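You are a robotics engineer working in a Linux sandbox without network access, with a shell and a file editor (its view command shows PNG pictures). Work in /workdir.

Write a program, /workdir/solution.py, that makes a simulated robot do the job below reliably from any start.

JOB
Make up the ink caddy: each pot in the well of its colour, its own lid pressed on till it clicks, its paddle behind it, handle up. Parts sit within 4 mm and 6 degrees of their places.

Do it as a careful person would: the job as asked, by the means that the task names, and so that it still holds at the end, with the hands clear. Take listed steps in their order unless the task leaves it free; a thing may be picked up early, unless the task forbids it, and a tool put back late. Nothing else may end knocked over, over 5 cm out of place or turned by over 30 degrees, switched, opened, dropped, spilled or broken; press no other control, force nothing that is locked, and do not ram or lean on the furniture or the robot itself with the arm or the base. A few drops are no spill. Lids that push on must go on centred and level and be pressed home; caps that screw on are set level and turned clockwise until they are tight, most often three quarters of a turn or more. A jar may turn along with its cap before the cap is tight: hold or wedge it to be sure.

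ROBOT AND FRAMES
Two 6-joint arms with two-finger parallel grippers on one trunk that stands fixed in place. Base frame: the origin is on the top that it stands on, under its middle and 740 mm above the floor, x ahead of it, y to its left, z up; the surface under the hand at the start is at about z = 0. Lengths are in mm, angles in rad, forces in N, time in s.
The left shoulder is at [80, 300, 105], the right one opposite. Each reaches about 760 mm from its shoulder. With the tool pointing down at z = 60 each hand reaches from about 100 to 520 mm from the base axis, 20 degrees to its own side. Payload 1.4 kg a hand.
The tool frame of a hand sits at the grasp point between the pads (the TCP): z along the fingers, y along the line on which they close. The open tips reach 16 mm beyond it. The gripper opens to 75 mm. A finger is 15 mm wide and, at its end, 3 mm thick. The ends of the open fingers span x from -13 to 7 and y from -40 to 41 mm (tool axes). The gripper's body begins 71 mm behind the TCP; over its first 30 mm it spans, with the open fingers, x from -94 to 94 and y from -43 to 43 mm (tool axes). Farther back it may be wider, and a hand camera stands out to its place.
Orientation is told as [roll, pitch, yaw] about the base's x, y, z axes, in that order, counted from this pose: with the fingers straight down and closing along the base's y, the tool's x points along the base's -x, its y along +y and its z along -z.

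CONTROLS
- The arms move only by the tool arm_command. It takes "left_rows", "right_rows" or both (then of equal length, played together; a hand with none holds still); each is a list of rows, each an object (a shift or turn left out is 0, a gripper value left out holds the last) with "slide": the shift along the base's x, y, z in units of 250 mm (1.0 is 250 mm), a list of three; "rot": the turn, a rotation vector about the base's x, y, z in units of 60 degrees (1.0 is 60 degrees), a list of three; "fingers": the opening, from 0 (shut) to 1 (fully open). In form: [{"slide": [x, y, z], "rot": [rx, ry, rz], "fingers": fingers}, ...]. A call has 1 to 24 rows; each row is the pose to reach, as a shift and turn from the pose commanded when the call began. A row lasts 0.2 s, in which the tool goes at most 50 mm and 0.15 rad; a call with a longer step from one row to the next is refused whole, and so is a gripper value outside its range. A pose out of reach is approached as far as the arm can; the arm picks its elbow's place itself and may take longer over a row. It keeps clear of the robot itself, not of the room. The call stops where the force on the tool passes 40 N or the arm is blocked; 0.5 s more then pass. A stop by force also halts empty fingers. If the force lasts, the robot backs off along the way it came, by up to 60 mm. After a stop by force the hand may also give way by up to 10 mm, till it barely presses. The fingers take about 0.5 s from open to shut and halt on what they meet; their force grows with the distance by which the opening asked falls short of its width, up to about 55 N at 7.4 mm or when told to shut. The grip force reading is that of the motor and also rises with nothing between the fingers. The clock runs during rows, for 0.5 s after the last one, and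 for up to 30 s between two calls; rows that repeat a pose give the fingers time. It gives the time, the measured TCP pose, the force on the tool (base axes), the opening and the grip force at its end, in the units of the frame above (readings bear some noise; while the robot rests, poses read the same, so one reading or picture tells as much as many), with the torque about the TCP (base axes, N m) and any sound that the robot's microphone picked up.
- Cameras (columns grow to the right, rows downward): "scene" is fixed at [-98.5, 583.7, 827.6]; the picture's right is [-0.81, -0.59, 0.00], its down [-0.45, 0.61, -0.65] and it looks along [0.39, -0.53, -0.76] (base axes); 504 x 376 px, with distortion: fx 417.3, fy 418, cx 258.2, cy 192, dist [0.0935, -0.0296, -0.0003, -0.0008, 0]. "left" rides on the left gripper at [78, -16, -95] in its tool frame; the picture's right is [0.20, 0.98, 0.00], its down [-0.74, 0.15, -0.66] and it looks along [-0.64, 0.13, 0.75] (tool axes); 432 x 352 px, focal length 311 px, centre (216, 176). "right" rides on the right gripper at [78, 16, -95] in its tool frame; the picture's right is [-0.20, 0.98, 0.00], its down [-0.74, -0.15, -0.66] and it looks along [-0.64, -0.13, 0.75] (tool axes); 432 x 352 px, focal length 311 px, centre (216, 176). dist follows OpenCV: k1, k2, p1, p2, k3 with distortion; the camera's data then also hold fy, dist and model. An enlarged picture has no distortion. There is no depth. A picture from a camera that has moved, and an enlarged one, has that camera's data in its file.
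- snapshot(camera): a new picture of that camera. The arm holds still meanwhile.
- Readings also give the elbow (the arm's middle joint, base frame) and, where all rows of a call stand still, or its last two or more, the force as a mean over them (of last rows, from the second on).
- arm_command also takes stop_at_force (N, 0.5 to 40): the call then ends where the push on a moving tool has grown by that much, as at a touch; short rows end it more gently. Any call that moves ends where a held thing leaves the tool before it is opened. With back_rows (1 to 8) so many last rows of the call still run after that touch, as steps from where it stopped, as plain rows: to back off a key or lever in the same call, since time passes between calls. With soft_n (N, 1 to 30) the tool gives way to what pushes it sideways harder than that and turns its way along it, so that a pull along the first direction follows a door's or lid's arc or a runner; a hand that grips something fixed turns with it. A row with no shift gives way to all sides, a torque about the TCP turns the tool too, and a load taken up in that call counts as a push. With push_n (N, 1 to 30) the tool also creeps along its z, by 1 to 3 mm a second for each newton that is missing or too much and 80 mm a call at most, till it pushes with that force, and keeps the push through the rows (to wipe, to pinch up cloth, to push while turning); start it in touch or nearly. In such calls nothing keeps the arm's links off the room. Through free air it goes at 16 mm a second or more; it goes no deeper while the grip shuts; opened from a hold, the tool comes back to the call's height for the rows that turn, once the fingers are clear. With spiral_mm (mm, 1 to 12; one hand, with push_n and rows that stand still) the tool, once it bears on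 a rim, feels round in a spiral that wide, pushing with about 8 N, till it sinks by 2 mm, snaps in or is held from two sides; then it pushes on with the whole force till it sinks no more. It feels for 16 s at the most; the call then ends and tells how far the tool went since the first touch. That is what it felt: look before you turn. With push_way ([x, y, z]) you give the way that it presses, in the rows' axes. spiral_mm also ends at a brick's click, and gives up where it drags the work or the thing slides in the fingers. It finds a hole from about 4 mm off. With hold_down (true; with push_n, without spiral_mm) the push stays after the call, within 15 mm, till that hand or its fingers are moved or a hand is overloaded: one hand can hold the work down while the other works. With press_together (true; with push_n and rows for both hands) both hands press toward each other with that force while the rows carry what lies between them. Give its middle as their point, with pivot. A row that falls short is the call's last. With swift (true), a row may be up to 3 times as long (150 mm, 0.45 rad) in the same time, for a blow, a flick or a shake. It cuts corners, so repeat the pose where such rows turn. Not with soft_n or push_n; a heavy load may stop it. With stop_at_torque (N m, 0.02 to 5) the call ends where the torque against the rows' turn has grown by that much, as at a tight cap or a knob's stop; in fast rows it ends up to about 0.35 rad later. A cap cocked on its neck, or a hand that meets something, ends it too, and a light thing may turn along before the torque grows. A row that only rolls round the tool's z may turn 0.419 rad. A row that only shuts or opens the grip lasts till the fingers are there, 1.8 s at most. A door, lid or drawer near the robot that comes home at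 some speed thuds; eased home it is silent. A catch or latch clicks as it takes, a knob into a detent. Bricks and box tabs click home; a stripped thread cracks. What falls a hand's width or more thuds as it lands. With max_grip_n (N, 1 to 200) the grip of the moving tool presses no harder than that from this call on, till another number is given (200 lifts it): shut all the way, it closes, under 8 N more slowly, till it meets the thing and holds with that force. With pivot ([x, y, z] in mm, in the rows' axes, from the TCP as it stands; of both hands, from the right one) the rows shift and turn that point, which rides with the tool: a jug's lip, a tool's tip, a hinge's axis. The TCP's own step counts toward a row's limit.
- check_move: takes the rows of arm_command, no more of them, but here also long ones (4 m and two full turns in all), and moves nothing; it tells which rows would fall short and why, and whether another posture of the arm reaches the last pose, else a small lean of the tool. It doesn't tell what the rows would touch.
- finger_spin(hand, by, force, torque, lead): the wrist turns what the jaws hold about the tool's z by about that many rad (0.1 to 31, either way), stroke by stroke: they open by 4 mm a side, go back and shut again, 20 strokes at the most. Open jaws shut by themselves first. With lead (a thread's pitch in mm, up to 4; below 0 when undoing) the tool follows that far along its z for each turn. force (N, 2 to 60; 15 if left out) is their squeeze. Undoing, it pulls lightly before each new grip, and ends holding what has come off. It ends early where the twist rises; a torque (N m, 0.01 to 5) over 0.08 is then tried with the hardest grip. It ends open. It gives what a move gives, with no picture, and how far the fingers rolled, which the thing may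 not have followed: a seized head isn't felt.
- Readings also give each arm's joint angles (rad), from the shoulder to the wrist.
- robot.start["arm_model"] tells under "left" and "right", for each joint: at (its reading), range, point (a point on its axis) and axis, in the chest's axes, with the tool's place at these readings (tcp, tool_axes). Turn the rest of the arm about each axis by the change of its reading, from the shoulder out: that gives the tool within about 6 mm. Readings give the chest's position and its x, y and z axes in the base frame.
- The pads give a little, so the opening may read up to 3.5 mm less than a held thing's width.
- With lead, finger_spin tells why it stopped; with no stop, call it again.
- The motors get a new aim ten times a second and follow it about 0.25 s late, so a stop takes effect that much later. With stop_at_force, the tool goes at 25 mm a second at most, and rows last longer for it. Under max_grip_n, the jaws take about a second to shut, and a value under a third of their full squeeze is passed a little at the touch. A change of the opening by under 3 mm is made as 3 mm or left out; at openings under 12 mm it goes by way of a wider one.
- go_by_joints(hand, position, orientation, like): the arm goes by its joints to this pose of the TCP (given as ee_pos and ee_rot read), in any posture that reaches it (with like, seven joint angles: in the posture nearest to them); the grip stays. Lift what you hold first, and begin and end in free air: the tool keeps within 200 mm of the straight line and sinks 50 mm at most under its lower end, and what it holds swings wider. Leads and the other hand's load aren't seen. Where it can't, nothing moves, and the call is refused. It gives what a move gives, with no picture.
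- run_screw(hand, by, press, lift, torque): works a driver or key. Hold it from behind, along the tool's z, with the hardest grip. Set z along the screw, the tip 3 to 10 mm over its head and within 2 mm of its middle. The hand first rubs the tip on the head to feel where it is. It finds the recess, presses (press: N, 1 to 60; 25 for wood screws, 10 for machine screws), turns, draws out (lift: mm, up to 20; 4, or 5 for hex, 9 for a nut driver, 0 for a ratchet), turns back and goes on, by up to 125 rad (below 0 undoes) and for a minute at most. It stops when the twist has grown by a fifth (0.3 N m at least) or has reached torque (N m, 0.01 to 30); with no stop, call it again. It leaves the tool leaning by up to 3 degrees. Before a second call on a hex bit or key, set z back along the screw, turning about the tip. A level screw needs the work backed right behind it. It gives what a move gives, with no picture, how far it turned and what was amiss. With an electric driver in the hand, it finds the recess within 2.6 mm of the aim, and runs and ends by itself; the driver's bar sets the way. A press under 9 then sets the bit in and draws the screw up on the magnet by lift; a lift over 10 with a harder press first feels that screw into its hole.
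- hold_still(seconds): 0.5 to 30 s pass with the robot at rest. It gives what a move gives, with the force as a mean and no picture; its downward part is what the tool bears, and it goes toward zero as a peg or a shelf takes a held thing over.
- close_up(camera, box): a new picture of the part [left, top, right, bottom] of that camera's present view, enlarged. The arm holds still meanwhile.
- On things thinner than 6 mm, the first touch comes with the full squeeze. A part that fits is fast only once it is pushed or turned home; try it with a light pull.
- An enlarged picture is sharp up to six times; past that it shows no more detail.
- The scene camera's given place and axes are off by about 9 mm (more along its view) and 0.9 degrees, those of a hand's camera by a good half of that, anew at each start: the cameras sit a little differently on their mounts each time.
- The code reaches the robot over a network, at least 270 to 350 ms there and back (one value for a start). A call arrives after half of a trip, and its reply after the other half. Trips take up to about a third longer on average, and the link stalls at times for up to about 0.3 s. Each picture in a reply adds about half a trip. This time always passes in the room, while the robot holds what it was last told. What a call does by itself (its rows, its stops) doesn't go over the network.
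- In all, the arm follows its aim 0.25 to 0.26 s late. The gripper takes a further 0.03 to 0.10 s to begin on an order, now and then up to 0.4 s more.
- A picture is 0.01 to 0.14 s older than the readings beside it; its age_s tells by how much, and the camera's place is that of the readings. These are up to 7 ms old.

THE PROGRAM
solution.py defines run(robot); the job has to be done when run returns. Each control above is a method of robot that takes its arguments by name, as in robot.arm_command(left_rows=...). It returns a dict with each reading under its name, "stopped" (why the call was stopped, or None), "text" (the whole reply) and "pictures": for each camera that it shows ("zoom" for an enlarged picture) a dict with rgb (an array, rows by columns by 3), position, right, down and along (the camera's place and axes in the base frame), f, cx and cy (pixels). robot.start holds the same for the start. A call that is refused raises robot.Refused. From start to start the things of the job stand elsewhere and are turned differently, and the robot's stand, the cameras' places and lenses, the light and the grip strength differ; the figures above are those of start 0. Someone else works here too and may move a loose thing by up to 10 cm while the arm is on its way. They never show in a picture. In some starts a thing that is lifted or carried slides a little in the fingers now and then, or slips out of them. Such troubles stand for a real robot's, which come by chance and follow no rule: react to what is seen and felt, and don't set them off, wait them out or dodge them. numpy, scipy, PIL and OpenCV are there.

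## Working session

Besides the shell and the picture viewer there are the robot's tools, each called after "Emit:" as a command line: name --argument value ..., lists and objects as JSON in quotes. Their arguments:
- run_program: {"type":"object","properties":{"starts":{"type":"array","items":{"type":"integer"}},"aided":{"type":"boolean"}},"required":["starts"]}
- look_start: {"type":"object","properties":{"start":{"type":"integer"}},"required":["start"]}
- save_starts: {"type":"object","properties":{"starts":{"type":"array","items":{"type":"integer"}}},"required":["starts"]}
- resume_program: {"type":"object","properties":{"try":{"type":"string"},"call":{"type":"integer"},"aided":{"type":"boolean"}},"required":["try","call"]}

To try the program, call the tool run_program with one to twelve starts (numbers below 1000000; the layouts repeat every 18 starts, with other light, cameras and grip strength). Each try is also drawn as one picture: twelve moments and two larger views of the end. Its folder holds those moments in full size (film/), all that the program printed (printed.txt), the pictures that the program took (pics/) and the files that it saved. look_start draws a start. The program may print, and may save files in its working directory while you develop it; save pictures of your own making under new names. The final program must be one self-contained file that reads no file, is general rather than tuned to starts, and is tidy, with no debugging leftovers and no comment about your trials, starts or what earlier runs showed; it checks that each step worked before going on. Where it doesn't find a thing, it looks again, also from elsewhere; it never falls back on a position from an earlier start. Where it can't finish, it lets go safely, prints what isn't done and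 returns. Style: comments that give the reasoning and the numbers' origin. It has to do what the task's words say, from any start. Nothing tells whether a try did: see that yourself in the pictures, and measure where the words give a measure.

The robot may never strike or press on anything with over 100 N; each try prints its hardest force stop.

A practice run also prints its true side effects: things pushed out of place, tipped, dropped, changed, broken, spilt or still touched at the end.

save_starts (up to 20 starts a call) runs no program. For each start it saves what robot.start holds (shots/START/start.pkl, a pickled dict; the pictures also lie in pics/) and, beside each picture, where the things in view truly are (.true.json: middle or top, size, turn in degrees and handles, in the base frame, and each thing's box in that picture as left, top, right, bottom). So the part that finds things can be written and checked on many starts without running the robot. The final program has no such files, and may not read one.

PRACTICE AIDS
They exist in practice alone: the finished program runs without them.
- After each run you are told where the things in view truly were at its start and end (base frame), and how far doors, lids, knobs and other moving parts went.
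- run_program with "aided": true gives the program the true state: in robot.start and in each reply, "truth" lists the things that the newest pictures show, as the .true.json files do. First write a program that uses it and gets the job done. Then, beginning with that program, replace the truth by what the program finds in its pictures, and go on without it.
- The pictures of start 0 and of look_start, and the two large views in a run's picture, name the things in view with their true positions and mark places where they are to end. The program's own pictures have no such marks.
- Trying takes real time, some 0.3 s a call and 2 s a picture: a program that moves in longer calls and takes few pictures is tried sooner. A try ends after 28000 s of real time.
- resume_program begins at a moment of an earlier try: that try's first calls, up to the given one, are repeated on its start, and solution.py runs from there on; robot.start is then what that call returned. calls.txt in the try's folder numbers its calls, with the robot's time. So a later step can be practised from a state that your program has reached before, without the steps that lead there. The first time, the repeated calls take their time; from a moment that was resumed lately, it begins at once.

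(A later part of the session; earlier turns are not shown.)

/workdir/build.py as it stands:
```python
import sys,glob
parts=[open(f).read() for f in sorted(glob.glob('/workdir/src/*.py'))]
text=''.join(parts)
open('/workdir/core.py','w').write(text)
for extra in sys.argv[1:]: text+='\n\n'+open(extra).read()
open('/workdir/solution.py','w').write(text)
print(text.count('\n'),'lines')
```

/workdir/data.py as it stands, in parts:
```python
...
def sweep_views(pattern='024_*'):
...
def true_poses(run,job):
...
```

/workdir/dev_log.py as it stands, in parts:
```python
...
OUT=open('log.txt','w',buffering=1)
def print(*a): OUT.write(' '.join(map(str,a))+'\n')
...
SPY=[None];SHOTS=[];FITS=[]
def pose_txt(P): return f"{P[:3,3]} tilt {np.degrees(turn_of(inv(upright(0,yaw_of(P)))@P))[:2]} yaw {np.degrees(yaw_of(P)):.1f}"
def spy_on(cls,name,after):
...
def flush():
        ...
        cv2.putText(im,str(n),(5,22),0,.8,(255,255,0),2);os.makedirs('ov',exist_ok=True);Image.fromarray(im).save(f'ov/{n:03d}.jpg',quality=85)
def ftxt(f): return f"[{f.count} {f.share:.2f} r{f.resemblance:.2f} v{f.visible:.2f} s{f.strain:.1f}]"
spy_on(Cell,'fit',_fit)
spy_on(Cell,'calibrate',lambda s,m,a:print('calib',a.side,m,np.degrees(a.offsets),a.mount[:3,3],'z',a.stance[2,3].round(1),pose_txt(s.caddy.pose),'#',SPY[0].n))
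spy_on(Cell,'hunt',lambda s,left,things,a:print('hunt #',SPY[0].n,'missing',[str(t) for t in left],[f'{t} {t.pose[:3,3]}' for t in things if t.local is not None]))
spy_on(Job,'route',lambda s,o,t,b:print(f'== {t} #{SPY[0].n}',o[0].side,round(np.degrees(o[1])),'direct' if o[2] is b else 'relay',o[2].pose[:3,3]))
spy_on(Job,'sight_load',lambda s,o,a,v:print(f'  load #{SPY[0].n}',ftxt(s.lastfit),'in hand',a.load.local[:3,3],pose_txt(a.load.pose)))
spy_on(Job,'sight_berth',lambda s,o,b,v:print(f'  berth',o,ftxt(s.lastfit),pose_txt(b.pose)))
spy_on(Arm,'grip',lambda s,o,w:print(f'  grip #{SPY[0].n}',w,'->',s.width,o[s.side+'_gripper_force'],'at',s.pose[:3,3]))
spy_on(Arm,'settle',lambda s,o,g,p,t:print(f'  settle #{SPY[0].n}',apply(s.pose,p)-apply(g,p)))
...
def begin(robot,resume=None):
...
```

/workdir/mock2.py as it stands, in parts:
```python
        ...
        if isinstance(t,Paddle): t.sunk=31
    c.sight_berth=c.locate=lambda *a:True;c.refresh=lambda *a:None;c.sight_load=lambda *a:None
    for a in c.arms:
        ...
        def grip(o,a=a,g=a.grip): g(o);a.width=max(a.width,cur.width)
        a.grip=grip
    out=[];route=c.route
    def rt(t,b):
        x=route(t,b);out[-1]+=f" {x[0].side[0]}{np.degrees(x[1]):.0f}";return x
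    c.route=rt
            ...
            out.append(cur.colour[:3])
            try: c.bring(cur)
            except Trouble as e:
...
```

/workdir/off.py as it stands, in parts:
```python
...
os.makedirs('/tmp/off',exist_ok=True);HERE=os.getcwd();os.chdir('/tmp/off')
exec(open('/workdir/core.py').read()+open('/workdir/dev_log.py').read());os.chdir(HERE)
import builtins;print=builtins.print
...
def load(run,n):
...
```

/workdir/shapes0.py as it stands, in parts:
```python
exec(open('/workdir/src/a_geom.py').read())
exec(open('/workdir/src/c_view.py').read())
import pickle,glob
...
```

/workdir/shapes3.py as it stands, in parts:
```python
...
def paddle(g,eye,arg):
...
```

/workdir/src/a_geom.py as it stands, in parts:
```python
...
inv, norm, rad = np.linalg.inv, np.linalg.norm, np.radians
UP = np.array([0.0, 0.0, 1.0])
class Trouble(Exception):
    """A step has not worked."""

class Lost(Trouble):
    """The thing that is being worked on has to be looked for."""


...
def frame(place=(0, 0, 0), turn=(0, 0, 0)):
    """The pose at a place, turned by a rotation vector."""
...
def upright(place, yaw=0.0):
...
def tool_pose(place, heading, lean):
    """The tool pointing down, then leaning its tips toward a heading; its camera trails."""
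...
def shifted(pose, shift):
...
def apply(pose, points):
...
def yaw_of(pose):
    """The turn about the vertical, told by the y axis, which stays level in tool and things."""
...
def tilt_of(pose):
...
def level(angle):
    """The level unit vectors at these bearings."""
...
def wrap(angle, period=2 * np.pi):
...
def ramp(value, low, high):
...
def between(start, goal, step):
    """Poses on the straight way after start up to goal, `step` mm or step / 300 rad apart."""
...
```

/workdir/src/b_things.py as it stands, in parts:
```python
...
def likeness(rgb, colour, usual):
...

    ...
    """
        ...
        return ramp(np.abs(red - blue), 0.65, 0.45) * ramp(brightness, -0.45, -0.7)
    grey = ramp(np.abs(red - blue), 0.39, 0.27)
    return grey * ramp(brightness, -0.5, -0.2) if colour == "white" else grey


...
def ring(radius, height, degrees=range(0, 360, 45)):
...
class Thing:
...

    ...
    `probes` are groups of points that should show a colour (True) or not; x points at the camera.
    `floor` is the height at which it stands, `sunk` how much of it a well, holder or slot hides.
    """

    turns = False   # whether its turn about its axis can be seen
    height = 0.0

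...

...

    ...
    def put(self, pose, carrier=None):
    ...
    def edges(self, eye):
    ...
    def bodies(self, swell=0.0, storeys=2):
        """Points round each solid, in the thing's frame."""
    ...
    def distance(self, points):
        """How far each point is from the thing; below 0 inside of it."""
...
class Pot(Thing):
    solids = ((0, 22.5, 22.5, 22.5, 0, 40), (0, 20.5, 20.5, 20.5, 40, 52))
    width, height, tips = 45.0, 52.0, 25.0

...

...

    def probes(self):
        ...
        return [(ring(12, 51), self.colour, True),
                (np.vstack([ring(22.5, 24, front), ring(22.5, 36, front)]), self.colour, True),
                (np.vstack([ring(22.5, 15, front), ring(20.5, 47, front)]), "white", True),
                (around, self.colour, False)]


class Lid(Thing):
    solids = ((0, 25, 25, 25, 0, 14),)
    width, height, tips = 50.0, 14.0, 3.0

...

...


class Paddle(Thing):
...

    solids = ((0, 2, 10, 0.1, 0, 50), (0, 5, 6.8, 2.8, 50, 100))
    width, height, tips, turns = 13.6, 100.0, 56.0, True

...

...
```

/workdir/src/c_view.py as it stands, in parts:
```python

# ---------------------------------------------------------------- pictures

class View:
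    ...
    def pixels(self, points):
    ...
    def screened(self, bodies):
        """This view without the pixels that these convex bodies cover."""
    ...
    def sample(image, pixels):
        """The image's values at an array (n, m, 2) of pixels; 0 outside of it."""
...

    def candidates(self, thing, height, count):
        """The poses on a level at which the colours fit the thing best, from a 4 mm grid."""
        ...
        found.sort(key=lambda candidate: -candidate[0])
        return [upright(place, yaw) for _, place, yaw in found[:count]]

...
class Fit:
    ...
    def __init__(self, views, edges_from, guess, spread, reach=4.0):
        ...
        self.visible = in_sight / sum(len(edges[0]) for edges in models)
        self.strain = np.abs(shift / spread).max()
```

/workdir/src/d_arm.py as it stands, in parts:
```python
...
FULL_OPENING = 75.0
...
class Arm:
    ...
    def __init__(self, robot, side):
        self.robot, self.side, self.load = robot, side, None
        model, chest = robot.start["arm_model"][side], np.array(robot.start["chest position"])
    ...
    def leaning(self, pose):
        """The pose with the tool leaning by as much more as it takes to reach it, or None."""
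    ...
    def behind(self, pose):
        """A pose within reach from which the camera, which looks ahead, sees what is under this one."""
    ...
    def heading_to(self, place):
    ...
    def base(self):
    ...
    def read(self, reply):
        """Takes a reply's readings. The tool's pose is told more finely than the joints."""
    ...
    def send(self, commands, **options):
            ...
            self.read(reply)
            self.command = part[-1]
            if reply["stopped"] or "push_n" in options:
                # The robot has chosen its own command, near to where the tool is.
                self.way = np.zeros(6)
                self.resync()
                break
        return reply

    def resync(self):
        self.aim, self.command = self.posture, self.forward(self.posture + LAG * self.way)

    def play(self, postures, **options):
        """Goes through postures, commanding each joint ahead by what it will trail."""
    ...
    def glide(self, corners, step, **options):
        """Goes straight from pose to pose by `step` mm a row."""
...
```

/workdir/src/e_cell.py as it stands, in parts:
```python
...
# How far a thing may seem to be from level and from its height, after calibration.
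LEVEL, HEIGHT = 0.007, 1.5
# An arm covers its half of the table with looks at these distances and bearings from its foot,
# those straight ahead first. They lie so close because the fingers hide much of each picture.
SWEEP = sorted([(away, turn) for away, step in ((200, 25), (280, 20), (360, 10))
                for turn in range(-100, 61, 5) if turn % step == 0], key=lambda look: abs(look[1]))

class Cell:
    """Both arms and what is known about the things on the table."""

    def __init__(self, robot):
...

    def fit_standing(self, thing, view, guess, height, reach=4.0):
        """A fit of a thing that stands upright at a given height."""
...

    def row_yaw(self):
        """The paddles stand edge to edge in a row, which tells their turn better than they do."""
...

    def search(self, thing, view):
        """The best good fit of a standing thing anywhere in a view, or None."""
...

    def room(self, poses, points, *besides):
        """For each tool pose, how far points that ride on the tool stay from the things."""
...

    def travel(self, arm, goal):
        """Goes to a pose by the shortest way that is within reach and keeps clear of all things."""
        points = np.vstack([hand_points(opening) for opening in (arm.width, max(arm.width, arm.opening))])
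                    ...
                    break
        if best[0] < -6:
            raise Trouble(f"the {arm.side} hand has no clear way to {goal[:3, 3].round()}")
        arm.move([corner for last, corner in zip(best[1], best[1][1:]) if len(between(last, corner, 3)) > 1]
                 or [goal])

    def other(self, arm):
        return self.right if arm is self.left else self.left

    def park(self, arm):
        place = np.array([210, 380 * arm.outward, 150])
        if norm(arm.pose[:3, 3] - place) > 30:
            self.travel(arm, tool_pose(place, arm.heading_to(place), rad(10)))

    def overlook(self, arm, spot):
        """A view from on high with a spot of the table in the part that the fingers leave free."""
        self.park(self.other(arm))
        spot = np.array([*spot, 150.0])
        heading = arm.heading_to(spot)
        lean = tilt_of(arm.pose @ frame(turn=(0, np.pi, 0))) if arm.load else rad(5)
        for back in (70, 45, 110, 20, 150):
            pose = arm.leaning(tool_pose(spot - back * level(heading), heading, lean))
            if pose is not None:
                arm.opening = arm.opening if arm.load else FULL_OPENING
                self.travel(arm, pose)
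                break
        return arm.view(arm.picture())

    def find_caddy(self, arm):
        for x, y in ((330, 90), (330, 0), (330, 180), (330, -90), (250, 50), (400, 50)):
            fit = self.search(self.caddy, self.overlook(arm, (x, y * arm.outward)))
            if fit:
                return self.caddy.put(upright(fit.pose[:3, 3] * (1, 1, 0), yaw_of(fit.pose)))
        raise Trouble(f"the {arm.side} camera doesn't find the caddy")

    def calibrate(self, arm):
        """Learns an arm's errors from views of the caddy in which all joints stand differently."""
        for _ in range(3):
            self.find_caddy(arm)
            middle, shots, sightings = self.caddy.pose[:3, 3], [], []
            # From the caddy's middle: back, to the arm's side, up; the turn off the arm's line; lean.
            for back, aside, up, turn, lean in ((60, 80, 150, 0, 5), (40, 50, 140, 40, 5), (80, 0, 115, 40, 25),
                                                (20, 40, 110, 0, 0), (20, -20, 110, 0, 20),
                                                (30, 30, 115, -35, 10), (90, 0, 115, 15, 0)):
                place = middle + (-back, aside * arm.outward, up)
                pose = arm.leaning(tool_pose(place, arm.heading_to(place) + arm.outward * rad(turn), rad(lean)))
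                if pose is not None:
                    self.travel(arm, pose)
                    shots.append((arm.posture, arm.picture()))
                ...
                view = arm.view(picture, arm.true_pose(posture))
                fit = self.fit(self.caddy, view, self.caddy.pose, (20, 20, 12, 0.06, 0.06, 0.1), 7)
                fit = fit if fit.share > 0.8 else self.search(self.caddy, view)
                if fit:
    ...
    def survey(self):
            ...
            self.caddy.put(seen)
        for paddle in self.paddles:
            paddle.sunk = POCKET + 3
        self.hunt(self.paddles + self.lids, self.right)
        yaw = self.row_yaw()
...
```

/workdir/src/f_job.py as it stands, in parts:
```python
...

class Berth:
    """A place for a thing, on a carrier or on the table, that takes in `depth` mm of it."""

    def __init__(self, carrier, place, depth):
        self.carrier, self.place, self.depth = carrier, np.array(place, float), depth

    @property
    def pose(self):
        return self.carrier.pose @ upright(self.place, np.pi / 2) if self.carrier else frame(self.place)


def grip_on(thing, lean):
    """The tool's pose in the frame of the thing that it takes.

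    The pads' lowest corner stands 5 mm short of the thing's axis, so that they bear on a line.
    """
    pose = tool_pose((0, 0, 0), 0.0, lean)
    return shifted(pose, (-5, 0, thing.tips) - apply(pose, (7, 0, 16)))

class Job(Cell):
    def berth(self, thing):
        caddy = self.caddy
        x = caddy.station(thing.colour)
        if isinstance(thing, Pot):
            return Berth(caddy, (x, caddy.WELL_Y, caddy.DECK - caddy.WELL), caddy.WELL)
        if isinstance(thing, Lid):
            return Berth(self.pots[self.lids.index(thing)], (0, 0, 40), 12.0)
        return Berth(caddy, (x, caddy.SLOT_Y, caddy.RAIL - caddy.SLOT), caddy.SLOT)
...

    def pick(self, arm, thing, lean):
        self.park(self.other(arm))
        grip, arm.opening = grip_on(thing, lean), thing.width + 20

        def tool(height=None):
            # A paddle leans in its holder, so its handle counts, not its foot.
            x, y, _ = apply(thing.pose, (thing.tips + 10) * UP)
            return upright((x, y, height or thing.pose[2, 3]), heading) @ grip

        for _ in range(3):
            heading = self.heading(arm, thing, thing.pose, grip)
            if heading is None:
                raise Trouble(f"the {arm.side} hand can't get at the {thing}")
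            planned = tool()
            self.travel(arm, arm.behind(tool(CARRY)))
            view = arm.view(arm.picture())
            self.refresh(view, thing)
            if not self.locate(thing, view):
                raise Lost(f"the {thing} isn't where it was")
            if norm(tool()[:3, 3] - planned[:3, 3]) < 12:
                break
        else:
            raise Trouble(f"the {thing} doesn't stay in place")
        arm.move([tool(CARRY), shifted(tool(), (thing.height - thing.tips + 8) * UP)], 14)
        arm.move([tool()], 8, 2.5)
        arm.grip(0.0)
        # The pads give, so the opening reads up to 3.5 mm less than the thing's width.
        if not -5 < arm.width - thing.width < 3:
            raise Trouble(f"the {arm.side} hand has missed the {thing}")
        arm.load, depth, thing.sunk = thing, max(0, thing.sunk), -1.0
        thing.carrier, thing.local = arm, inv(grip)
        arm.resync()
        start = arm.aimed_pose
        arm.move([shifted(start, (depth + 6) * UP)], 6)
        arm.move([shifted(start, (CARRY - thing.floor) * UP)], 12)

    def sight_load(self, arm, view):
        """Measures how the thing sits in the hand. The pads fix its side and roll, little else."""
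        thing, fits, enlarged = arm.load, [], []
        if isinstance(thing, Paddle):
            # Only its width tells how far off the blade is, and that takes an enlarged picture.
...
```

```bash
cd /workdir && python3 - <<'E'
def sub(p,old,new):
    s=open(p).read();assert s.count(old)==1,(p,old,s.count(old));open(p,'w').write(s.replace(old,new))
def cut(p,a,b,new):
    s=open(p).read();i=s.index(a);j=s.index(b,i) if b else len(s);open(p,'w').write(s[:i]+new+s[j:])
p='src/a_geom.py'
cut(p,'class Lost','# ------','')
p='src/b_things.py'
sub(p,"grey = ramp(np.abs(red - blue), 0.39, 0.27)\n    return grey * ramp(brightness, -0.5, -0.2) if colour == \"white\" else grey",
 "if colour == \"white\":\n        return ramp(np.abs(red - blue), 0.42, 0.3) * ramp(brightness, -0.5, -0.2)\n    return ramp(np.abs(red - blue), 0.52, 0.38)   # any grey")
sub(p,'''                (np.vstack([ring(22.5, 24, front), ring(22.5, 36, front)]), self.colour, True),\n''','')
sub(p,"width, height, tips = 45.0, 52.0, 25.0","width, height, tips, proof = 45.0, 52.0, 25.0, 0.35")
sub(p,"width, height, tips = 50.0, 14.0, 3.0","width, height, tips, proof = 50.0, 14.0, 3.0, 0.6")
sub(p,"width, height, tips, turns = 13.6, 100.0, 56.0, True","width, height, tips, proof, turns = 13.6, 100.0, 56.0, 0.5, True")
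sub(p,'''    `floor` is the height at which it stands, `sunk` how much of it a well, holder or slot hides.
''','''    `floor` is the height at which it stands, `sunk` how much of it a well, holder or slot hides.
    The fingers take it across its `width` with their `tips` so high over its foot. `proof` is how
    well edges and colours must fit to tell it from all else: the plainer its shape, the better.
''')
p='src/c_view.py'
sub(p,"        self.strain = np.abs(shift / spread).max()\n","")
p='src/d_arm.py'
sub(p,'''            self.command = part[-1]
''','''            self.command = part[-1]
            self.clicked |= any(word in str(reply.get("heard")) for word in ("snap", "click"))
''')
sub(p,'''            if reply["stopped"] or "push_n" in options:
''','''            if reply["stopped"]:
''')
sub(p,'''                self.resync()
                break
        return reply
''','''                self.resync()
                break
        if self.load and self.width < self.load.width - 7:
            thing, self.load = self.load, None
            thing.put(upright((*thing.pose[:2, 3], thing.floor), yaw_of(thing.pose)))
            raise Trouble(f"the {thing} has slipped out of the {self.side} hand")
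        return reply
''')
sub(p,"self.robot, self.side, self.load = robot, side, None","self.robot, self.side, self.load, self.clicked = robot, side, None, False")
p='src/e_cell.py'
cut(p,"SWEEP = sorted","\n\nclass Cell",'''SWEEP = sorted([(away, turn) for away, step in ((130, 30), (200, 25), (280, 20), (360, 10))
                for turn in range(-100, 61, 5) if turn % step == 0], key=lambda look: abs(look[1]))
''')
cut(p,"    def fit_standing(","    def row_yaw",'''    def fit_standing(self, thing, view, guess, floor=None, enlarged=()):
        """A fit of a thing that stands upright on a floor, which is the board or the table if not given."""
        if floor is None:
            # Its size in the picture tells its height to about 2 mm.
            guess = self.fit(thing, view, guess, (15, 15, 8, LEVEL, LEVEL, 1e-4)).pose
            floor = BOARD * (guess[2, 3] > 3)
        lean = 0.04 if isinstance(thing, Paddle) else LEVEL   # a paddle stands loosely
        spread = (10, 10, HEIGHT, lean, lean, 0.05 if thing.turns else 1e-4)
        fit = self.fit(thing, view, upright((*guess[:2, 3], floor), yaw_of(guess)), spread, 4, enlarged)
        fit.floor = floor
        return fit

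''')
cut(p,"    def search(","    def room(",'''    def search_caddy(self, view):
        """The caddy's best fit anywhere in a view, or None.

        Its edges tell its whole pose, so this works before calibration too, when the table may
        seem 20 mm too high or too low.
        """
        fits = []
        for guess in (guess for z in (0.0, -20.0, 20.0) for guess in view.candidates(self.caddy, z)):
            for reach in (12, 7, 4):
                fit = self.fit(self.caddy, view, guess, ASKEW, reach)
                guess = fit.pose
            fits += [fit] * fit.good
            if fit.good and fit.share > 0.8:
                break
        return max(fits, key=lambda fit: fit.count, default=None)

    def search(self, thing, view):
        """The best fit of a part that stands on a board or on the table anywhere in a view, or None."""
        others, fits = self.known(thing), []
        free = view.screened([apply(other.pose, body) for other in others if isinstance(other, Pot)
                              for body in other.bodies(1.5)])
        for guess in free.candidates(thing, BOARD):
            if isinstance(thing, Paddle):
                fit = self.fit_standing(thing, view, upright(guess[:3, 3], self.row_yaw() or 0.0), BOARD)
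            else:
                fit = self.fit_standing(thing, view, guess)
            middle = apply(fit.pose, [thing.height / 2 * UP])
            if (fit.good and fit.visible > 0.65 and fit.share * fit.resemblance > thing.proof
                    and all(other.distance(middle)[0] > thing.width / 4 for other in others)):
                fits.append(fit)
        return max(fits, key=lambda fit: fit.count, default=None)

    def locate_caddy(self, view, enlarged=()):
        """Brings the caddy's pose up to date, if the view shows it where it was or elsewhere."""
        fit = self.fit_standing(self.caddy, view, self.caddy.pose, 0.0, enlarged)
        if not fit.good:
            fit = self.search_caddy(view)
            fit = fit and self.fit_standing(self.caddy, view, fit.pose, 0.0, enlarged)
        if fit and fit.good:
            self.caddy.put(fit.pose)
        return fit and fit.good

    def locate(self, thing, view):
        """Brings a part's pose up to date, if the view shows it where it was or elsewhere."""
        if thing.local is not None:
            loose = not thing.carrier and not isinstance(thing, Paddle)
            fit = self.fit_standing(thing, view, thing.pose, None if loose else thing.floor)
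            if fit.good:
                thing.put(fit.pose, thing.carrier)
                thing.floor = fit.floor
                return True
        found = copy.copy(thing)
        found.sunk = POCKET + 3 if isinstance(thing, Paddle) else -1.0
        sunk, thing.sunk = thing.sunk, found.sunk
        fit = self.search(thing, view)
        if fit:
            thing.put(fit.pose)
            thing.floor = fit.floor
        else:
            thing.sunk = sunk
        return bool(fit)

    def refresh(self, view, *besides):
        """Follows up the loose things that should be in full view, as they may have been moved."""
        for thing in self.known(self.caddy, *besides):
            corners = view.pixels(apply(thing.pose, np.vstack(thing.bodies())))
            if not thing.carrier and view.sample(view.open, corners[None]).mean() > 0.8:
                self.locate(thing, view)

    def hunt(self, things, first):
        """Looks for parts, round their last places and then everywhere; gives those not found."""
        def visits():
            for shift in ((0, 0), (-70, 0), (0, 80), (0, -80), (70, 0)):
                for thing in self.known():
                    if thing in things:
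                        spot = thing.pose[:2, 3] + shift
                        yield min(self.arms, key=lambda arm: norm(spot - arm.base[:2]) - 200 * (arm is first)), spot
            for arm, (away, turn) in itertools.product((first, self.other(first)), SWEEP):
                yield arm, (arm.base + away * level(rad(turn) * arm.outward))[:2]

        for view in self.views(visits()):
            if any(thing.carrier for thing in things):
                self.locate_caddy(view)
            self.refresh(view, *things)
            things = [thing for thing in things if not self.locate(thing, view)]
            if not things:
                break
        return things

''')
sub(p,'''        found = copy.copy(thing)
        found.sunk = POCKET + 3 if isinstance(thing, Paddle) else -1.0
        sunk, thing.sunk = thing.sunk, found.sunk
''','''        sunk, thing.sunk = thing.sunk, POCKET + 3 if isinstance(thing, Paddle) else -1.0
''')
sub(p,"LEVEL, HEIGHT = 0.007, 1.5\n","LEVEL, HEIGHT = 0.007, 1.5\nASKEW = (20, 20, 12, 0.06, 0.06, 0.1)   # how far the caddy may seem off in all six ways before it\n")
cut(p,"    def overlook(","    def calibrate(",'''    def overlook(self, arm, spot):
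        """A pose on high that has a spot of the table where the fingers leave the picture free.

        A spot near the arm's foot can only be seen from the side.
        """
        spot = np.array([*spot, 150.0])
        lean = tilt_of(arm.pose @ frame(turn=(0, np.pi, 0))) if arm.load else rad(5)
        for back, turn in ((70, 0), (45, 0), (110, 0), (70, 60), (70, 85), (150, 0)):
            heading = arm.heading_to(spot) + rad(turn) * arm.outward
            pose = arm.leaning(tool_pose(spot - back * level(heading), heading, lean))
            if pose is not None:
                return pose
        return None

    def views(self, visits):
        """A view for each of these visits, an arm and a spot, that can be made."""
        for arm, spot in visits:
            self.park(self.other(arm))
            arm.opening = arm.opening if arm.load else FULL_OPENING
            pose = self.overlook(arm, spot)
            way = pose is not None and self.way(arm, pose)
            if way:
                arm.move(way)
                yield arm.view(arm.picture())

    def find_caddy(self, arm):
        spots = ((330, 90), (330, 0), (330, 180), (330, -90), (250, 50), (400, 50), (250, -80), (250, 150))
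        for view in self.views((arm, (x, y * arm.outward)) for x, y in spots):
            fit = self.search_caddy(view)
            if fit:
                return self.caddy.put(upright(fit.pose[:3, 3] * (1, 1, 0), yaw_of(fit.pose)))
        raise Trouble(f"the {arm.side} camera doesn't find the caddy")

''')
sub(p,'''    def travel(self, arm, goal):
        """Goes to a pose by the shortest way that is within reach and keeps clear of all things."""''','''    def way(self, arm, goal):
        """The corners of the shortest way to a pose that is in reach and clear of all things, or None."""''')
cut(p,"        if best[0] < -6:","    def other(",'''        if best[0] < -6:
            return None
        return [corner for last, corner in zip(best[1], best[1][1:]) if len(between(last, corner, 3)) > 1] or [goal]

    def travel(self, arm, goal):
        way = self.way(arm, goal)
        if not way:
            raise Trouble(f"the {arm.side} hand has no clear way to {goal[:3, 3].round()}")
        arm.move(way)

''')
sub(p,"self.caddy.pose, (20, 20, 12, 0.06, 0.06, 0.1), 7)","self.caddy.pose, ASKEW, 7)")
sub(p,"self.search(self.caddy, view)","self.search_caddy(view)")
sub(p,'''        for paddle in self.paddles:
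            paddle.sunk = POCKET + 3
''','')
p='src/c_view.py'
sub(p,"def candidates(self, thing, height, count):","def candidates(self, thing, height):")
sub(p,"found[:count]","found[:4]")
p='src/f_job.py'
cut(p,"class Berth:","def grip_on",'''class Berth:
    """A place for a thing, on a carrier or on the table, that takes in `depth` mm of it."""

    def __init__(self, carrier, place, depth, yaw=np.pi / 2):
        self.carrier, self.local, self.depth = carrier, upright(place, yaw), depth

    @property
    def pose(self):
        return self.carrier.pose @ self.local if self.carrier else self.local

    def take(self, thing):
        thing.put(upright(self.pose[:3, 3], yaw_of(self.pose)), self.carrier)
        thing.floor = self.local[2, 3] + (self.carrier.floor if self.carrier else 0)
        thing.sunk = self.depth if self.depth and not isinstance(thing, Lid) else -1.0


''')
sub(p,"(0, 0, 40), 12.0)","(0, 0, 41), 11.0)")
cut(p,"    def pick(",None,'''    def pick(self, arm, thing, lean):
        self.park(self.other(arm))
        grip, arm.opening = grip_on(thing, lean), thing.width + 20

        def tool(lift=0.0):
            # A paddle leans in its holder, so its handle counts, not its foot.
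            x, y, _ = apply(thing.pose, (thing.tips + 10) * UP)
            return upright((x, y, thing.pose[2, 3] + lift), heading) @ grip

        def stays():
            planned, view = tool(), arm.view(arm.picture())
            if thing.carrier:
                self.locate_caddy(view)
            self.refresh(view, thing)
            if not self.locate(thing, view):
                raise Trouble(f"the {thing} isn't where it was")
            return norm(tool()[:3, 3] - planned[:3, 3]) < 12

        clear = thing.height - thing.tips + 10
        for _ in range(3):
            heading = self.heading(arm, thing, thing.pose, grip)
            if heading is None:
                raise Trouble(f"the {arm.side} hand can't get at the {thing}")
            self.travel(arm, arm.behind(tool(CARRY - thing.floor)))
            if stays():
                arm.move([tool(max(clear, CARRY - thing.floor)), tool(clear)], 14)
                if stays():
                    break
        else:
            raise Trouble(f"the {thing} doesn't stay in place")
        if norm(arm.pose[:2, 3] - tool()[:2, 3]) > 2:
            arm.settle(tool(clear), (0, 0, 0), 1.5)
        arm.move([tool()], 8, 2.5)
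        arm.grip(0.0)
        # The pads give, so the opening reads up to 3.5 mm less than the thing's width.
        if not -5 < arm.width - thing.width < 3:
            arm.grip(thing.width + 20)
            arm.move([tool(clear)], 8)
            raise Trouble(f"the {arm.side} hand has missed the {thing}")
        self.origin = Berth(None, thing.pose[:3, 3], max(0, thing.sunk), yaw_of(thing.pose))
        arm.load, thing.carrier, thing.local, thing.sunk = thing, arm, inv(grip), -1.0
        arm.resync()
        start = arm.aimed_pose
        arm.move([shifted(start, (self.origin.depth + 6) * UP)], 6)
        arm.move([shifted(start, (CARRY - thing.floor) * UP)], 12)

    def sight_load(self, arm, view, enlarged):
        """Measures how the thing sits in the hand. The pads fix its side and roll, little else."""
        thing, fits = arm.load, []
        pivot = frame((thing.tips + 8) * UP)
        for drop, pitch in itertools.product((0, -4, 5, 12), (0, 0.08, -0.08)):
            guess = shifted(thing.pose @ pivot @ frame(turn=(0, pitch, 0)) @ inv(pivot), -drop * UP)
            fits.append(self.fit(thing, view, guess, (5, 0.7, 5, 0.012, 0.1, 0.005), 3, enlarged))
            if fits[-1].share > (0.95 if enlarged else 0.75):
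                break
        best = max(fits, key=lambda fit: fit.count)
        if best.share < 0.55 or best.count < 20:
            raise Trouble(f"the {thing} isn't seen in the {arm.side} hand")
        thing.put(best.pose, arm)
        return best

    def sight(self, arm, berth):
        """Measures the load and its berth in the same picture; tells whether the berth is seen."""
        thing, view, enlarged = arm.load, arm.view(arm.picture()), []
        if isinstance(thing, Paddle):
            # Only its width tells how far off the blade is, and that takes an enlarged picture.
            enlarged = [arm.view(arm.picture(apply(thing.pose, [-12 * UP, 50 * UP])))]
        self.sight_load(arm, view, enlarged)
        if berth.carrier and not self.locate_caddy(view, enlarged):
            return False
        if isinstance(berth.carrier, Pot):
            # The lid hides most of its pot, which has less than a millimetre of play in the well.
            pot = berth.carrier
            fit = self.fit(pot, view, self.berth(pot).pose, (0.8, 0.8, 0.2, 0.003, 0.003, 1e-4), 2)
            pot.put(fit.pose if fit.share > 0.6 else self.berth(pot).pose, self.caddy)
        return True

    def place(self, arm, berth):
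        thing = arm.load

        def tool(lift, nudge=0.0):
            place = berth.pose[:3, 3] + lift * UP + nudge * level(heading)
            return upright(place, heading) @ inv(thing.local)

        def carried():
            return tool(CARRY - berth.pose[2, 3])

        hover, seen = berth.depth + GAP, False
        # A picture tells least about the way along the line of sight, so further goes shift that way.
        for nudge in (0, 0, 1.5, -1.5, 3, -3):
            heading = self.heading(arm, thing, berth.pose, inv(thing.local))
            if heading is None:
                raise Trouble(f"the {arm.side} hand can't reach the place for the {thing}")
            planned = berth.pose[:3, 3]
            self.travel(arm, arm.behind(carried()))
            if not self.sight(arm, berth):
                self.find_caddy(arm)
            if norm(berth.pose[:3, 3] - planned) > 12:
                continue
            if thing.turns:
                heading += wrap(yaw_of(berth.pose) - heading, np.pi)
            arm.move([carried(), tool(hover + 12)], 12)
            for _ in range(4):
                arm.settle(tool(hover, nudge), thing.local[:3, 3], 0.6)
                seen = self.sight(arm, berth)
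                miss = norm((arm.pose - tool(hover, nudge))[:2] @ thing.local[:, 3])
                if not seen or miss > 12 or miss < 0.8 and tilt_of(thing.pose) < rad(1.5):
                    break
            if seen and miss < 1.5 and self.insert(arm, berth):
                return self.release(arm, berth)
            arm.move([shifted(arm.aimed_pose, (CARRY - apply(arm.aimed_pose, thing.local[:3, 3])[2]) * UP)], 8)
        raise Trouble(f"the {thing} doesn't go into its place")

    def insert(self, arm, berth):
        """Lowers the lined-up load straight into its berth; tells whether it has gone home.

        The arm is soft, about 0.55 N for each mm that it is held up, and that sets the force.
        """
        thing, start, height = arm.load, arm.aimed_pose, (arm.load.pose - berth.pose)[2, 3]
        arm.clicked = False

        def lower(depth, step):
            arm.glide([shifted(start, -(height + depth) * UP)], step)
            return (thing.pose - berth.pose)[2, 3]

        if berth.depth and lower(16 - berth.depth, 3) > berth.depth - 6 and not arm.clicked:
            print(f"the {thing} has met the rim of its place")
            return False
        if not isinstance(berth.carrier, Pot):
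            return lower(3, 3) < 3
        # A lid clicks at about 12 N; 41 mm give about twice that.
        for depth in range(9, 42, 4):
            if not arm.clicked:
                lower(depth, 1.5)
        if arm.clicked:
            self.clicked.add(thing)
        return arm.clicked

    def release(self, arm, berth):
        thing, held, arm.load = arm.load, arm.pose, None
        berth.take(thing)
        arm.play([arm.posture] * 2)   # so that the hand doesn't drop as it opens
        arm.grip(thing.width + 10)
        arm.move([shifted(held, (thing.height - thing.tips + 12) * UP)], 8)

    def let_go(self):
        """Puts a load back where it was taken; failing that, it is set down where the hand is."""
        for arm in self.arms:
            try:
                if arm.load:
                    self.place(arm, self.origin)
            except Trouble as trouble:
                print(trouble)
            if arm.load:
                arm.glide([shifted(arm.aimed_pose, -arm.load.pose[2, 3] * UP)], 3, stop_at_force=8)
                self.release(arm, Berth(None, arm.load.pose[:3, 3], 0.0))

    def is_home(self, thing):
        berth, middle = self.berth(thing), thing.height / 2 * UP
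        return (thing.carrier is berth.carrier and (thing in self.clicked or not isinstance(thing, Lid))
                and norm(apply(thing.pose, middle) - apply(berth.pose, middle)) < 4)

    def bring(self, thing, arm):
        """Takes a part to its place. After each go, good or bad, a look tells where it is."""
        for _ in range(6):
            if thing.local is None or self.is_home(thing):
                return
            try:
                arm, lean, stop = self.route(thing, self.berth(thing))
                self.pick(arm, thing, lean)
                self.place(arm, stop)
            except Trouble as trouble:
                print(trouble)
                self.let_go()
            if self.hunt([thing], arm):
                thing.carrier = thing.local = None

    def work(self):
        """Pots, then lids, then paddles, as on the leaflet.

        The farthest places come first: their parts may need a halt on the way, in a free slot.
        """
        for things, arm in ((self.pots, self.left), (self.lids, self.right), (self.paddles, self.right)):
            for thing in sorted(things, key=lambda thing: -norm(
                    self.berth(self.pots[things.index(thing)]).pose[:3, 3] - arm.base)):
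                if things is not self.lids or self.is_home(self.berth(thing).carrier):
                    self.bring(thing, arm)
''')
sub(p,'''class Job(Cell):
''','''class Job(Cell):
    def __init__(self, robot):
        super().__init__(robot)
        self.clicked, self.origin = set(), None   # the lids that have clicked; where the load came from

''')
E
python3 - <<'E'
p='/workdir/dev_log.py';s=open(p).read()
s=s.replace(" s{f.strain:.1f}","")
i=s.index("spy_on(Job,'sight_load'");j=s.index("spy_on(Arm,'grip'")
s=s[:i]+'''def _load(s,o,a,v,e):
    SHOTS[-1][2][str(a.load)]=(o,a.load.edges(apply(inv(o.pose),v.eye))[0]);o.good=True
    print(f'  load #{SPY[0].n}',ftxt(o),'in hand',a.load.local[:3,3],pose_txt(a.load.pose))
spy_on(Job,'sight_load',_load)
spy_on(Cell,'locate_caddy',lambda s,o,v,*e:print(f'  caddy',o,ftxt(s.lastfit),pose_txt(s.caddy.pose)))
spy_on(Job,'sight',lambda s,o,a,b:print(f'  miss',(a.load.pose-b.pose)[:3,3],ftxt(s.lastfit) if isinstance(b.carrier,Pot) else ''))
spy_on(Job,'insert',lambda s,o,a,b:print(f'  insert #{SPY[0].n}',o,(a.load.pose-b.pose)[:3,3],'aim',(a.aimed_pose-a.pose)[:3,3],'F',np.array(SPY[0].last[a.side+'_wrist_force'])))
spy_on(Cell,'locate',lambda s,o,t,v:(t.carrier or not o) and t.local is not None and print(f'  locate #{SPY[0].n}',t,o,ftxt(s.lastfit),(t.pose-s.berth(t).pose)[:3,3] if t.carrier else ''))
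'''+s[j:]
s=s.replace("spy_on(Cell,'hunt',lambda s,left,things,a:print('hunt #',SPY[0].n,'missing',[str(t) for t in left],[f'{t} {t.pose[:3,3]}' for t in things if t.local is not None]))","spy_on(Cell,'hunt',lambda s,left,things,a:print('hunt #',SPY[0].n,'missing',[str(t) for t in left],[f'{t} {t.pose[:3,3]} {t.floor:.0f}' for t in things if t.local is not None]))")
s=s.replace("'direct' if o[2] is b else 'relay'","'direct' if o[2] is b else 'RELAY'")
open(p,'w').write(s)
E
cat > dev6.py <<'E'
def run(robot):
    job=begin(robot)
    try:
        job.survey();job.work()
        print('UNDONE',[str(t) for t in job.parts if not job.is_home(t)],SPY[0].n)
        for arm in job.arms: job.park(arm)
    except Exception: traceback.print_exc(file=OUT)
    flush()
E
python3 build.py dev_log.py dev6.py; python3 - <<'E'
p='/workdir/mock2.py';s=open(p).read()
s=s.replace("c.sight_berth=c.locate=lambda *a:True;c.refresh=lambda *a:None;c.sight_load=lambda *a:None","c.sight=c.locate=c.locate_caddy=lambda *a:True;c.refresh=lambda *a:None\n    def ins(a,b,i=c.insert): r=i(a,b);c.clicked.add(a.load);return True\n    c.insert=ins")
s=s.replace("c.bring(cur)","c.bring(cur,arm)")
open(p,'w').write(s)
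E
timeout 500 python3 mock2.py 2 11
```

```text
1437 lines
the black pot has slipped out of the left hand
the black pot has slipped out of the left hand
the black pot has slipped out of the left hand
the black pot has slipped out of the left hand
the black pot has slipped out of the left hand
the black pot has slipped out of the left hand
the white pot has slipped out of the left hand
the white pot has slipped out of the left hand
the white pot has slipped out of the left hand
the white pot has slipped out of the left hand
the white pot has slipped out of the left hand
the white pot has slipped out of the left hand
the red pot has slipped out of the left hand
the red pot has slipped out of the left hand
the red pot has slipped out of the left hand
the red pot has slipped out of the left hand
the red pot has slipped out of the left hand
the red pot has slipped out of the left hand
the yellow pot has slipped out of the left hand
the yellow pot has slipped out of the left hand
the yellow pot has slipped out of the left hand
the yellow pot has slipped out of the left hand
the yellow pot has slipped out of the left hand
the yellow pot has slipped out of the left hand
the blue pot has slipped out of the left hand
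the blue pot has slipped out of the left hand
the blue pot has slipped out of the left hand
the blue pot has slipped out of the left hand
the blue pot has slipped out of the left hand
the blue pot has slipped out of the left hand
the blue paddle has slipped out of the right hand
the blue paddle has slipped out of the right hand
the blue paddle has slipped out of the right hand
the blue paddle has slipped out of the right hand
the blue paddle has slipped out of the right hand
the blue paddle has slipped out of the right hand
the yellow paddle has slipped out of the right hand
the yellow paddle has slipped out of the right hand
the yellow paddle has slipped out of the right hand
the yellow paddle has slipped out of the right hand
the yellow paddle has slipped out of the right hand
the yellow paddle has slipped out of the right hand
the red paddle has slipped out of the right hand
the red paddle has slipped out of the right hand
the red paddle has slipped out of the right hand
the red paddle has slipped out of the right hand
the red paddle has slipped out of the right hand
the red paddle has slipped out of the right hand
the black paddle has slipped out of the right hand
the black paddle has slipped out of the right hand
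the black paddle has slipped out of the right hand
the black paddle has slipped out of the right hand
the black paddle has slipped out of the right hand
the black paddle has slipped out of the right hand
2 [309. -51.] 328 2040 24 
 bla l26 l26 l26 l26 l26 l26,whi l14 l14 l14 l14 l14 l14,red l10 l10 l10 l10 l10 l10,yel l10 l10 l10 l10 l10 l10,blu l10 l10 l10 l10 l10 l10,
,
,blu r18 r18 r18 r18 r18 r18,yel r18 r18 r18 r18 r18 r18,red r10 r10 r10 r10 r10 r10,bla r10 r10 r10 r10 r10 r10,

the black pot has slipped out of the left hand
the black pot has slipped out of the left hand
the black pot has slipped out of the left hand
the black pot has slipped out of the left hand
the black pot has slipped out of the left hand
the black pot has slipped out of the left hand
the white pot has slipped out of the left hand
the white pot has slipped out of the left hand
the white pot has slipped out of the left hand
the white pot has slipped out of the left hand
the white pot has slipped out of the left hand
the white pot has slipped out of the left hand
the red pot has slipped out of the left hand
the red pot has slipped out of the left hand
the red pot has slipped out of the left hand
the red pot has slipped out of the left hand
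the red pot has slipped out of the left hand
the red pot has slipped out of the left hand
the yellow pot has slipped out of the left hand
the yellow pot has slipped out of the left hand
the yellow pot has slipped out of the left hand
the yellow pot has slipped out of the left hand
the yellow pot has slipped out of the left hand
the yellow pot has slipped out of the left hand
the blue pot has slipped out of the left hand
the blue pot has slipped out of the left hand
the blue pot has slipped out of the left hand
the blue pot has slipped out of the left hand
the blue pot has slipped out of the left hand
the blue pot has slipped out of the left hand
the blue paddle has slipped out of the right hand
the blue paddle has slipped out of the right hand
the blue paddle has slipped out of the right hand
the blue paddle has slipped out of the right hand
the blue paddle has slipped out of the right hand
the blue paddle has slipped out of the right hand
the yellow paddle has slipped out of the right hand
the yellow paddle has slipped out of the right hand
the yellow paddle has slipped out of the right hand
the yellow paddle has slipped out of the right hand
the yellow paddle has slipped out of the right hand
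the yellow paddle has slipped out of the right hand
the red paddle has slipped out of the right hand
the red paddle has slipped out of the right hand
the red paddle has slipped out of the right hand
the red paddle has slipped out of the right hand
the red paddle has slipped out of the right hand
the red paddle has slipped out of the right hand
the white paddle has slipped out of the right hand
the white paddle has slipped out of the right hand
the white paddle has slipped out of the right hand
the white paddle has slipped out of the right hand
the white paddle has slipped out of the right hand
the white paddle has slipped out of the right hand
the black paddle has slipped out of the right hand
the black paddle has slipped out of the right hand
the black paddle has slipped out of the right hand
the black paddle has slipped out of the right hand
the black paddle has slipped out of the right hand
the black paddle has slipped out of the right hand
11 [335. 105.] 364 2271 24 
 bla l10 l10 l10 l10 l10 l10,whi l10 l10 l10 l10 l10 l10,red l10 l10 l10 l10 l10 l10,yel l10 l10 l10 l10 l10 l10,blu l10 l10 l10 l10 l10 l10,
,
,blu r14 r14 r14 r14 r14 r14,yel r14 r14 r14 r14 r14 r14,red r14 r14 r14 r14 r14 r14,whi r26 r26 r26 r26 r26 r26,bla r14 r14 r14 r14 r14 r14,
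```

```bash
cd /workdir && python3 - <<'E'
p='/workdir/mock2.py';s=open(p).read()
s=s.replace("        a.grip=grip\n","        a.grip=grip\n        def read(r,a=a,g=a.read): g(r);a.width=max(a.width,a.load.width if a.load else 0)\n        a.read=read\n")
open(p,'w').write(s)
E
timeout 500 python3 mock2.py 2 11 | cut -c1-150 | head -30
```

```text
2 [309. -51.] 232 1774 11 
 bla l26,whi l14,red l10,yel l10,blu l10,
,yel r10,red r10,whi r10,
,blu r18 l14,yel r18,red r10,bla r10,

11 [335. 105.] 340 2622 21 
 bla l10,whi l10,red l10,yel l10,blu l10,
,blu r10 l10,yel l26,red l26,whi r10,bla r10,
,blu r14 l22,yel r14 l22,red r14 l22,whi r26,bla r14,
```

Emit:
run_program --starts '[3,13]' --aided true

```text
start 3: the program ran to its end; ended at 16 s after 7 calls; force stops 0; side effects: none; picture: runs/025_start3/film.png
truly, at the start (base frame, mm): ink caddy middle [369.0, 6.0, 25.0], turned -92.0 degrees; blue ink pot middle [405.0, 357.0, 35.0], turned -90.0 degrees; blue ink paddle middle [392.0, -366.0, 59.0], turned -95.0 degrees; yellow ink pot middle [285.0, 403.0, 35.0], turned -90.0 degrees; yellow ink paddle middle [405.0, -229.0, 59.0], turned -95.0 degrees; red ink pot middle [391.0, 432.0, 35.0], turned -90.0 degrees; red ink paddle middle [396.0, -320.0, 59.0], turned -95.0 degrees; white ink pot middle [389.0, 282.0, 35.0], turned -90.0 degrees; white ink paddle middle [391.0, -412.0, 59.0], turned -95.0 degrees; black ink pot middle [285.0, 313.0, 35.0], turned -90.0 degrees; black ink paddle middle [401.0, -274.0, 59.0], turned -95.0 degrees; blue pot lid middle [308.0, -390.0, 16.0], turned -95.0 degrees; yellow pot lid middle [323.0, -235.0, 16.0], turned -95.0 degrees; red pot lid middle [239.0, -266.0, 16.0], turned -95.0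 degrees; white pot lid middle [315.0, -313.0, 16.0], turned -95.0 degrees; black pot lid middle [232.0, -345.0, 16.0], turned -95.0 degrees
truly, at the end (base frame, mm): ink caddy middle [369.0, 6.0, 25.0], turned -92.0 degrees; blue ink pot middle [405.0, 357.0, 35.0], turned -90.0 degrees; blue ink paddle middle [392.0, -366.0, 59.0], turned -95.0 degrees; yellow ink pot middle [285.0, 403.0, 35.0], turned -90.0 degrees; yellow ink paddle middle [405.0, -229.0, 59.0], turned -95.0 degrees; red ink pot middle [391.0, 432.0, 35.0], turned -90.0 degrees; red ink paddle middle [395.0, -321.0, 59.0], turned -95.0 degrees; white ink pot middle [389.0, 282.0, 35.0], turned -90.0 degrees; white ink paddle middle [391.0, -412.0, 59.0], turned -95.0 degrees; black ink pot middle [285.0, 313.0, 35.0], turned -90.0 degrees; black ink paddle middle [401.0, -274.0, 59.0], turned -95.0 degrees; blue pot lid middle [308.0, -390.0, 16.0], turned -95.0 degrees; yellow pot lid middle [323.0, -235.0, 16.0], turned -95.0 degrees; red pot lid middle [239.0, -266.0, 16.0], turned -95.0 degrees; white pot lid middle [315.0, -313.0, 16.0], turned -95.0 degrees; black pot lid middle [232.0, -345.0, 16.0], turned -95.0 degrees

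start 13: the program ran to its end; ended at 15 s after 7 calls; force stops 0; side effects: none; picture: runs/025_start13/film.png
truly, at the start (base frame, mm): ink caddy middle [387.0, 11.0, 25.0], turned -96.0 degrees; blue ink pot middle [411.0, 370.0, 35.0], turned -94.0 degrees; blue ink paddle middle [392.0, -397.0, 59.0], turned -90.0 degrees; yellow ink pot middle [295.0, 423.0, 35.0], turned -94.0 degrees; yellow ink paddle middle [391.0, -259.0, 59.0], turned -90.0 degrees; red ink pot middle [402.0, 446.0, 35.0], turned -94.0 degrees; red ink paddle middle [392.0, -351.0, 59.0], turned -90.0 degrees; white ink pot middle [391.0, 296.0, 35.0], turned -94.0 degrees; white ink paddle middle [392.0, -443.0, 59.0], turned -90.0 degrees; black ink pot middle [288.0, 334.0, 35.0], turned -94.0 degrees; black ink paddle middle [391.0, -305.0, 59.0], turned -90.0 degrees; blue pot lid middle [310.0, -429.0, 16.0], turned -90.0 degrees; yellow pot lid middle [310.0, -273.0, 16.0], turned -90.0 degrees; red pot lid middle [230.0, -312.0, 16.0], turned -90.0 degrees; white pot lid middle [310.0, -351.0, 16.0], turned -90.0 degrees; black pot lid middle [230.0, -391.0, 16.0], turned -90.0 degrees
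truly, at the end (base frame, mm): ink caddy middle [387.0, 11.0, 25.0], turned -96.0 degrees; blue ink pot middle [411.0, 370.0, 35.0], turned -94.0 degrees; blue ink paddle middle [392.0, -397.0, 59.0], turned -90.0 degrees; yellow ink pot middle [295.0, 423.0, 35.0], turned -94.0 degrees; yellow ink paddle middle [391.0, -259.0, 59.0], turned -90.0 degrees; red ink pot middle [402.0, 446.0, 35.0], turned -94.0 degrees; red ink paddle middle [392.0, -351.0, 59.0], turned -90.0 degrees; white ink pot middle [391.0, 296.0, 35.0], turned -94.0 degrees; white ink paddle middle [392.0, -443.0, 59.0], turned -90.0 degrees; black ink pot middle [288.0, 334.0, 35.0], turned -94.0 degrees; black ink paddle middle [391.0, -306.0, 59.0], turned -90.0 degrees; blue pot lid middle [310.0, -429.0, 16.0], turned -90.0 degrees; yellow pot lid middle [310.0, -273.0, 16.0], turned -90.0 degrees; red pot lid middle [230.0, -312.0, 16.0], turned -90.0 degrees; white pot lid middle [310.0, -351.0, 16.0], turned -90.0 degrees; black pot lid middle [230.0, -391.0, 16.0], turned -90.0 degrees
```

```bash
cd /workdir && tail -12 runs/025_start3/log.txt | cut -c1-160
```

```text
    ~~~~~~~~~~~~~~^^^^^^^^^^^
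  File "solution.py", line 1372, in new
    out=old(self,*a,**k);after(self,out,*a);return out
  File "solution.py", line 1021, in calibrate
    self.find_caddy(arm)
    ~~~~~~~~~~~~~~~^^^^^
  File "solution.py", line 1013, in find_caddy
    fit = self.search_caddy(view)
  File "solution.py", line 858, in search_caddy
    fits += [fit] * fit.good
            ~~~~~~^~~~~~~~~~
TypeError: can't multiply sequence by non-int of type 'numpy.bool'
```

```bash
cd /workdir && python3 - <<'E'
p='src/e_cell.py';s=open(p).read()
s=s.replace('''            fits += [fit] * fit.good
            if fit.good and fit.share > 0.8:
                break
''','''            if fit.good:
                fits.append(fit)
                if fit.share > 0.8:
                    break
''');open(p,'w').write(s)
E
python3 build.py dev_log.py dev6.py; cat > t14.py <<'E'
from data import *
def go(run):
    V=[(r,n) for r,n in sweep_views(run)];out=run
    for side,kinds in (('left',lambda j:j.pots),('right',lambda j:j.paddles+j.lids)):
        L=[load(*v) for v in V];L=[x for x in L if x[1].side==side]
        if not L: continue
        job,arm,_=L[0];P=true_poses(run,job);used=[]
        def views(visits):
            for x in L: used.append(1);yield x[2]
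        job.views=views;left=job.hunt(kinds(job),arm)
        E=np.array([np.r_[(t.pose-P[t])[:2,3],t.floor] for t in kinds(job) if t.local is not None])
        out+=f" | {len(used)} {[str(t) for t in left]} err {np.abs(E[:,:2]).max(0)} off-board {(E[:,2]!=9).sum()}"
    return out
from multiprocessing import Pool
import builtins
import off;off.print=lambda *a:None
for o in Pool(2).map(go,[os.path.basename(r) for r in sorted(glob.glob('runs/024_*'))]): builtins.print(o)
job,arm,view=load('023_start11',9);builtins.print(job.search_caddy(view).share)
E
OMP_NUM_THREADS=1 python3 t14.py 2>&1 | tail -14
```

```text
1438 lines
024_start1 | 4 [] err [4.5 1.8] off-board 0 | 12 [] err [3.7 4. ] off-board 0
024_start11 | 4 [] err [6.9 4.2] off-board 0 | 6 [] err [15.8  2.7] off-board 0
024_start13 | 4 [] err [11.5  5.6] off-board 2 | 4 [] err [9.5 2.9] off-board 0
024_start14 | 5 [] err [7.4 9.8] off-board 2
024_start16 | 4 [] err [8.9 4.7] off-board 1 | 8 [] err [10.6  1.5] off-board 0
024_start20 | 3 [] err [7.9 3. ] off-board 1 | 4 [] err [3.6 2.3] off-board 0
024_start22 | 4 [] err [10.7  1.7] off-board 0 | 4 [] err [7.1 3.8] off-board 0
024_start28 | 3 [] err [8.8 5. ] off-board 3 | 4 [] err [3.9 2.4] off-board 0
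024_start3 | 4 [] err [11.2  2.7] off-board 1 | 8 [] err [5.2 2.4] off-board 0
024_start5 | 4 [] err [10.7  3.3] off-board 2 | 4 [] err [3.6 2.1] off-board 0
024_start7 | 4 [] err [8.9 1.1] off-board 1 | 15 ['black lid'] err [11.7  2.1] off-board 0
024_start8 | 3 [] err [7.1 1.8] off-board 2 | 4 [] err [6.6 2.5] off-board 0
0.935871743486974
```

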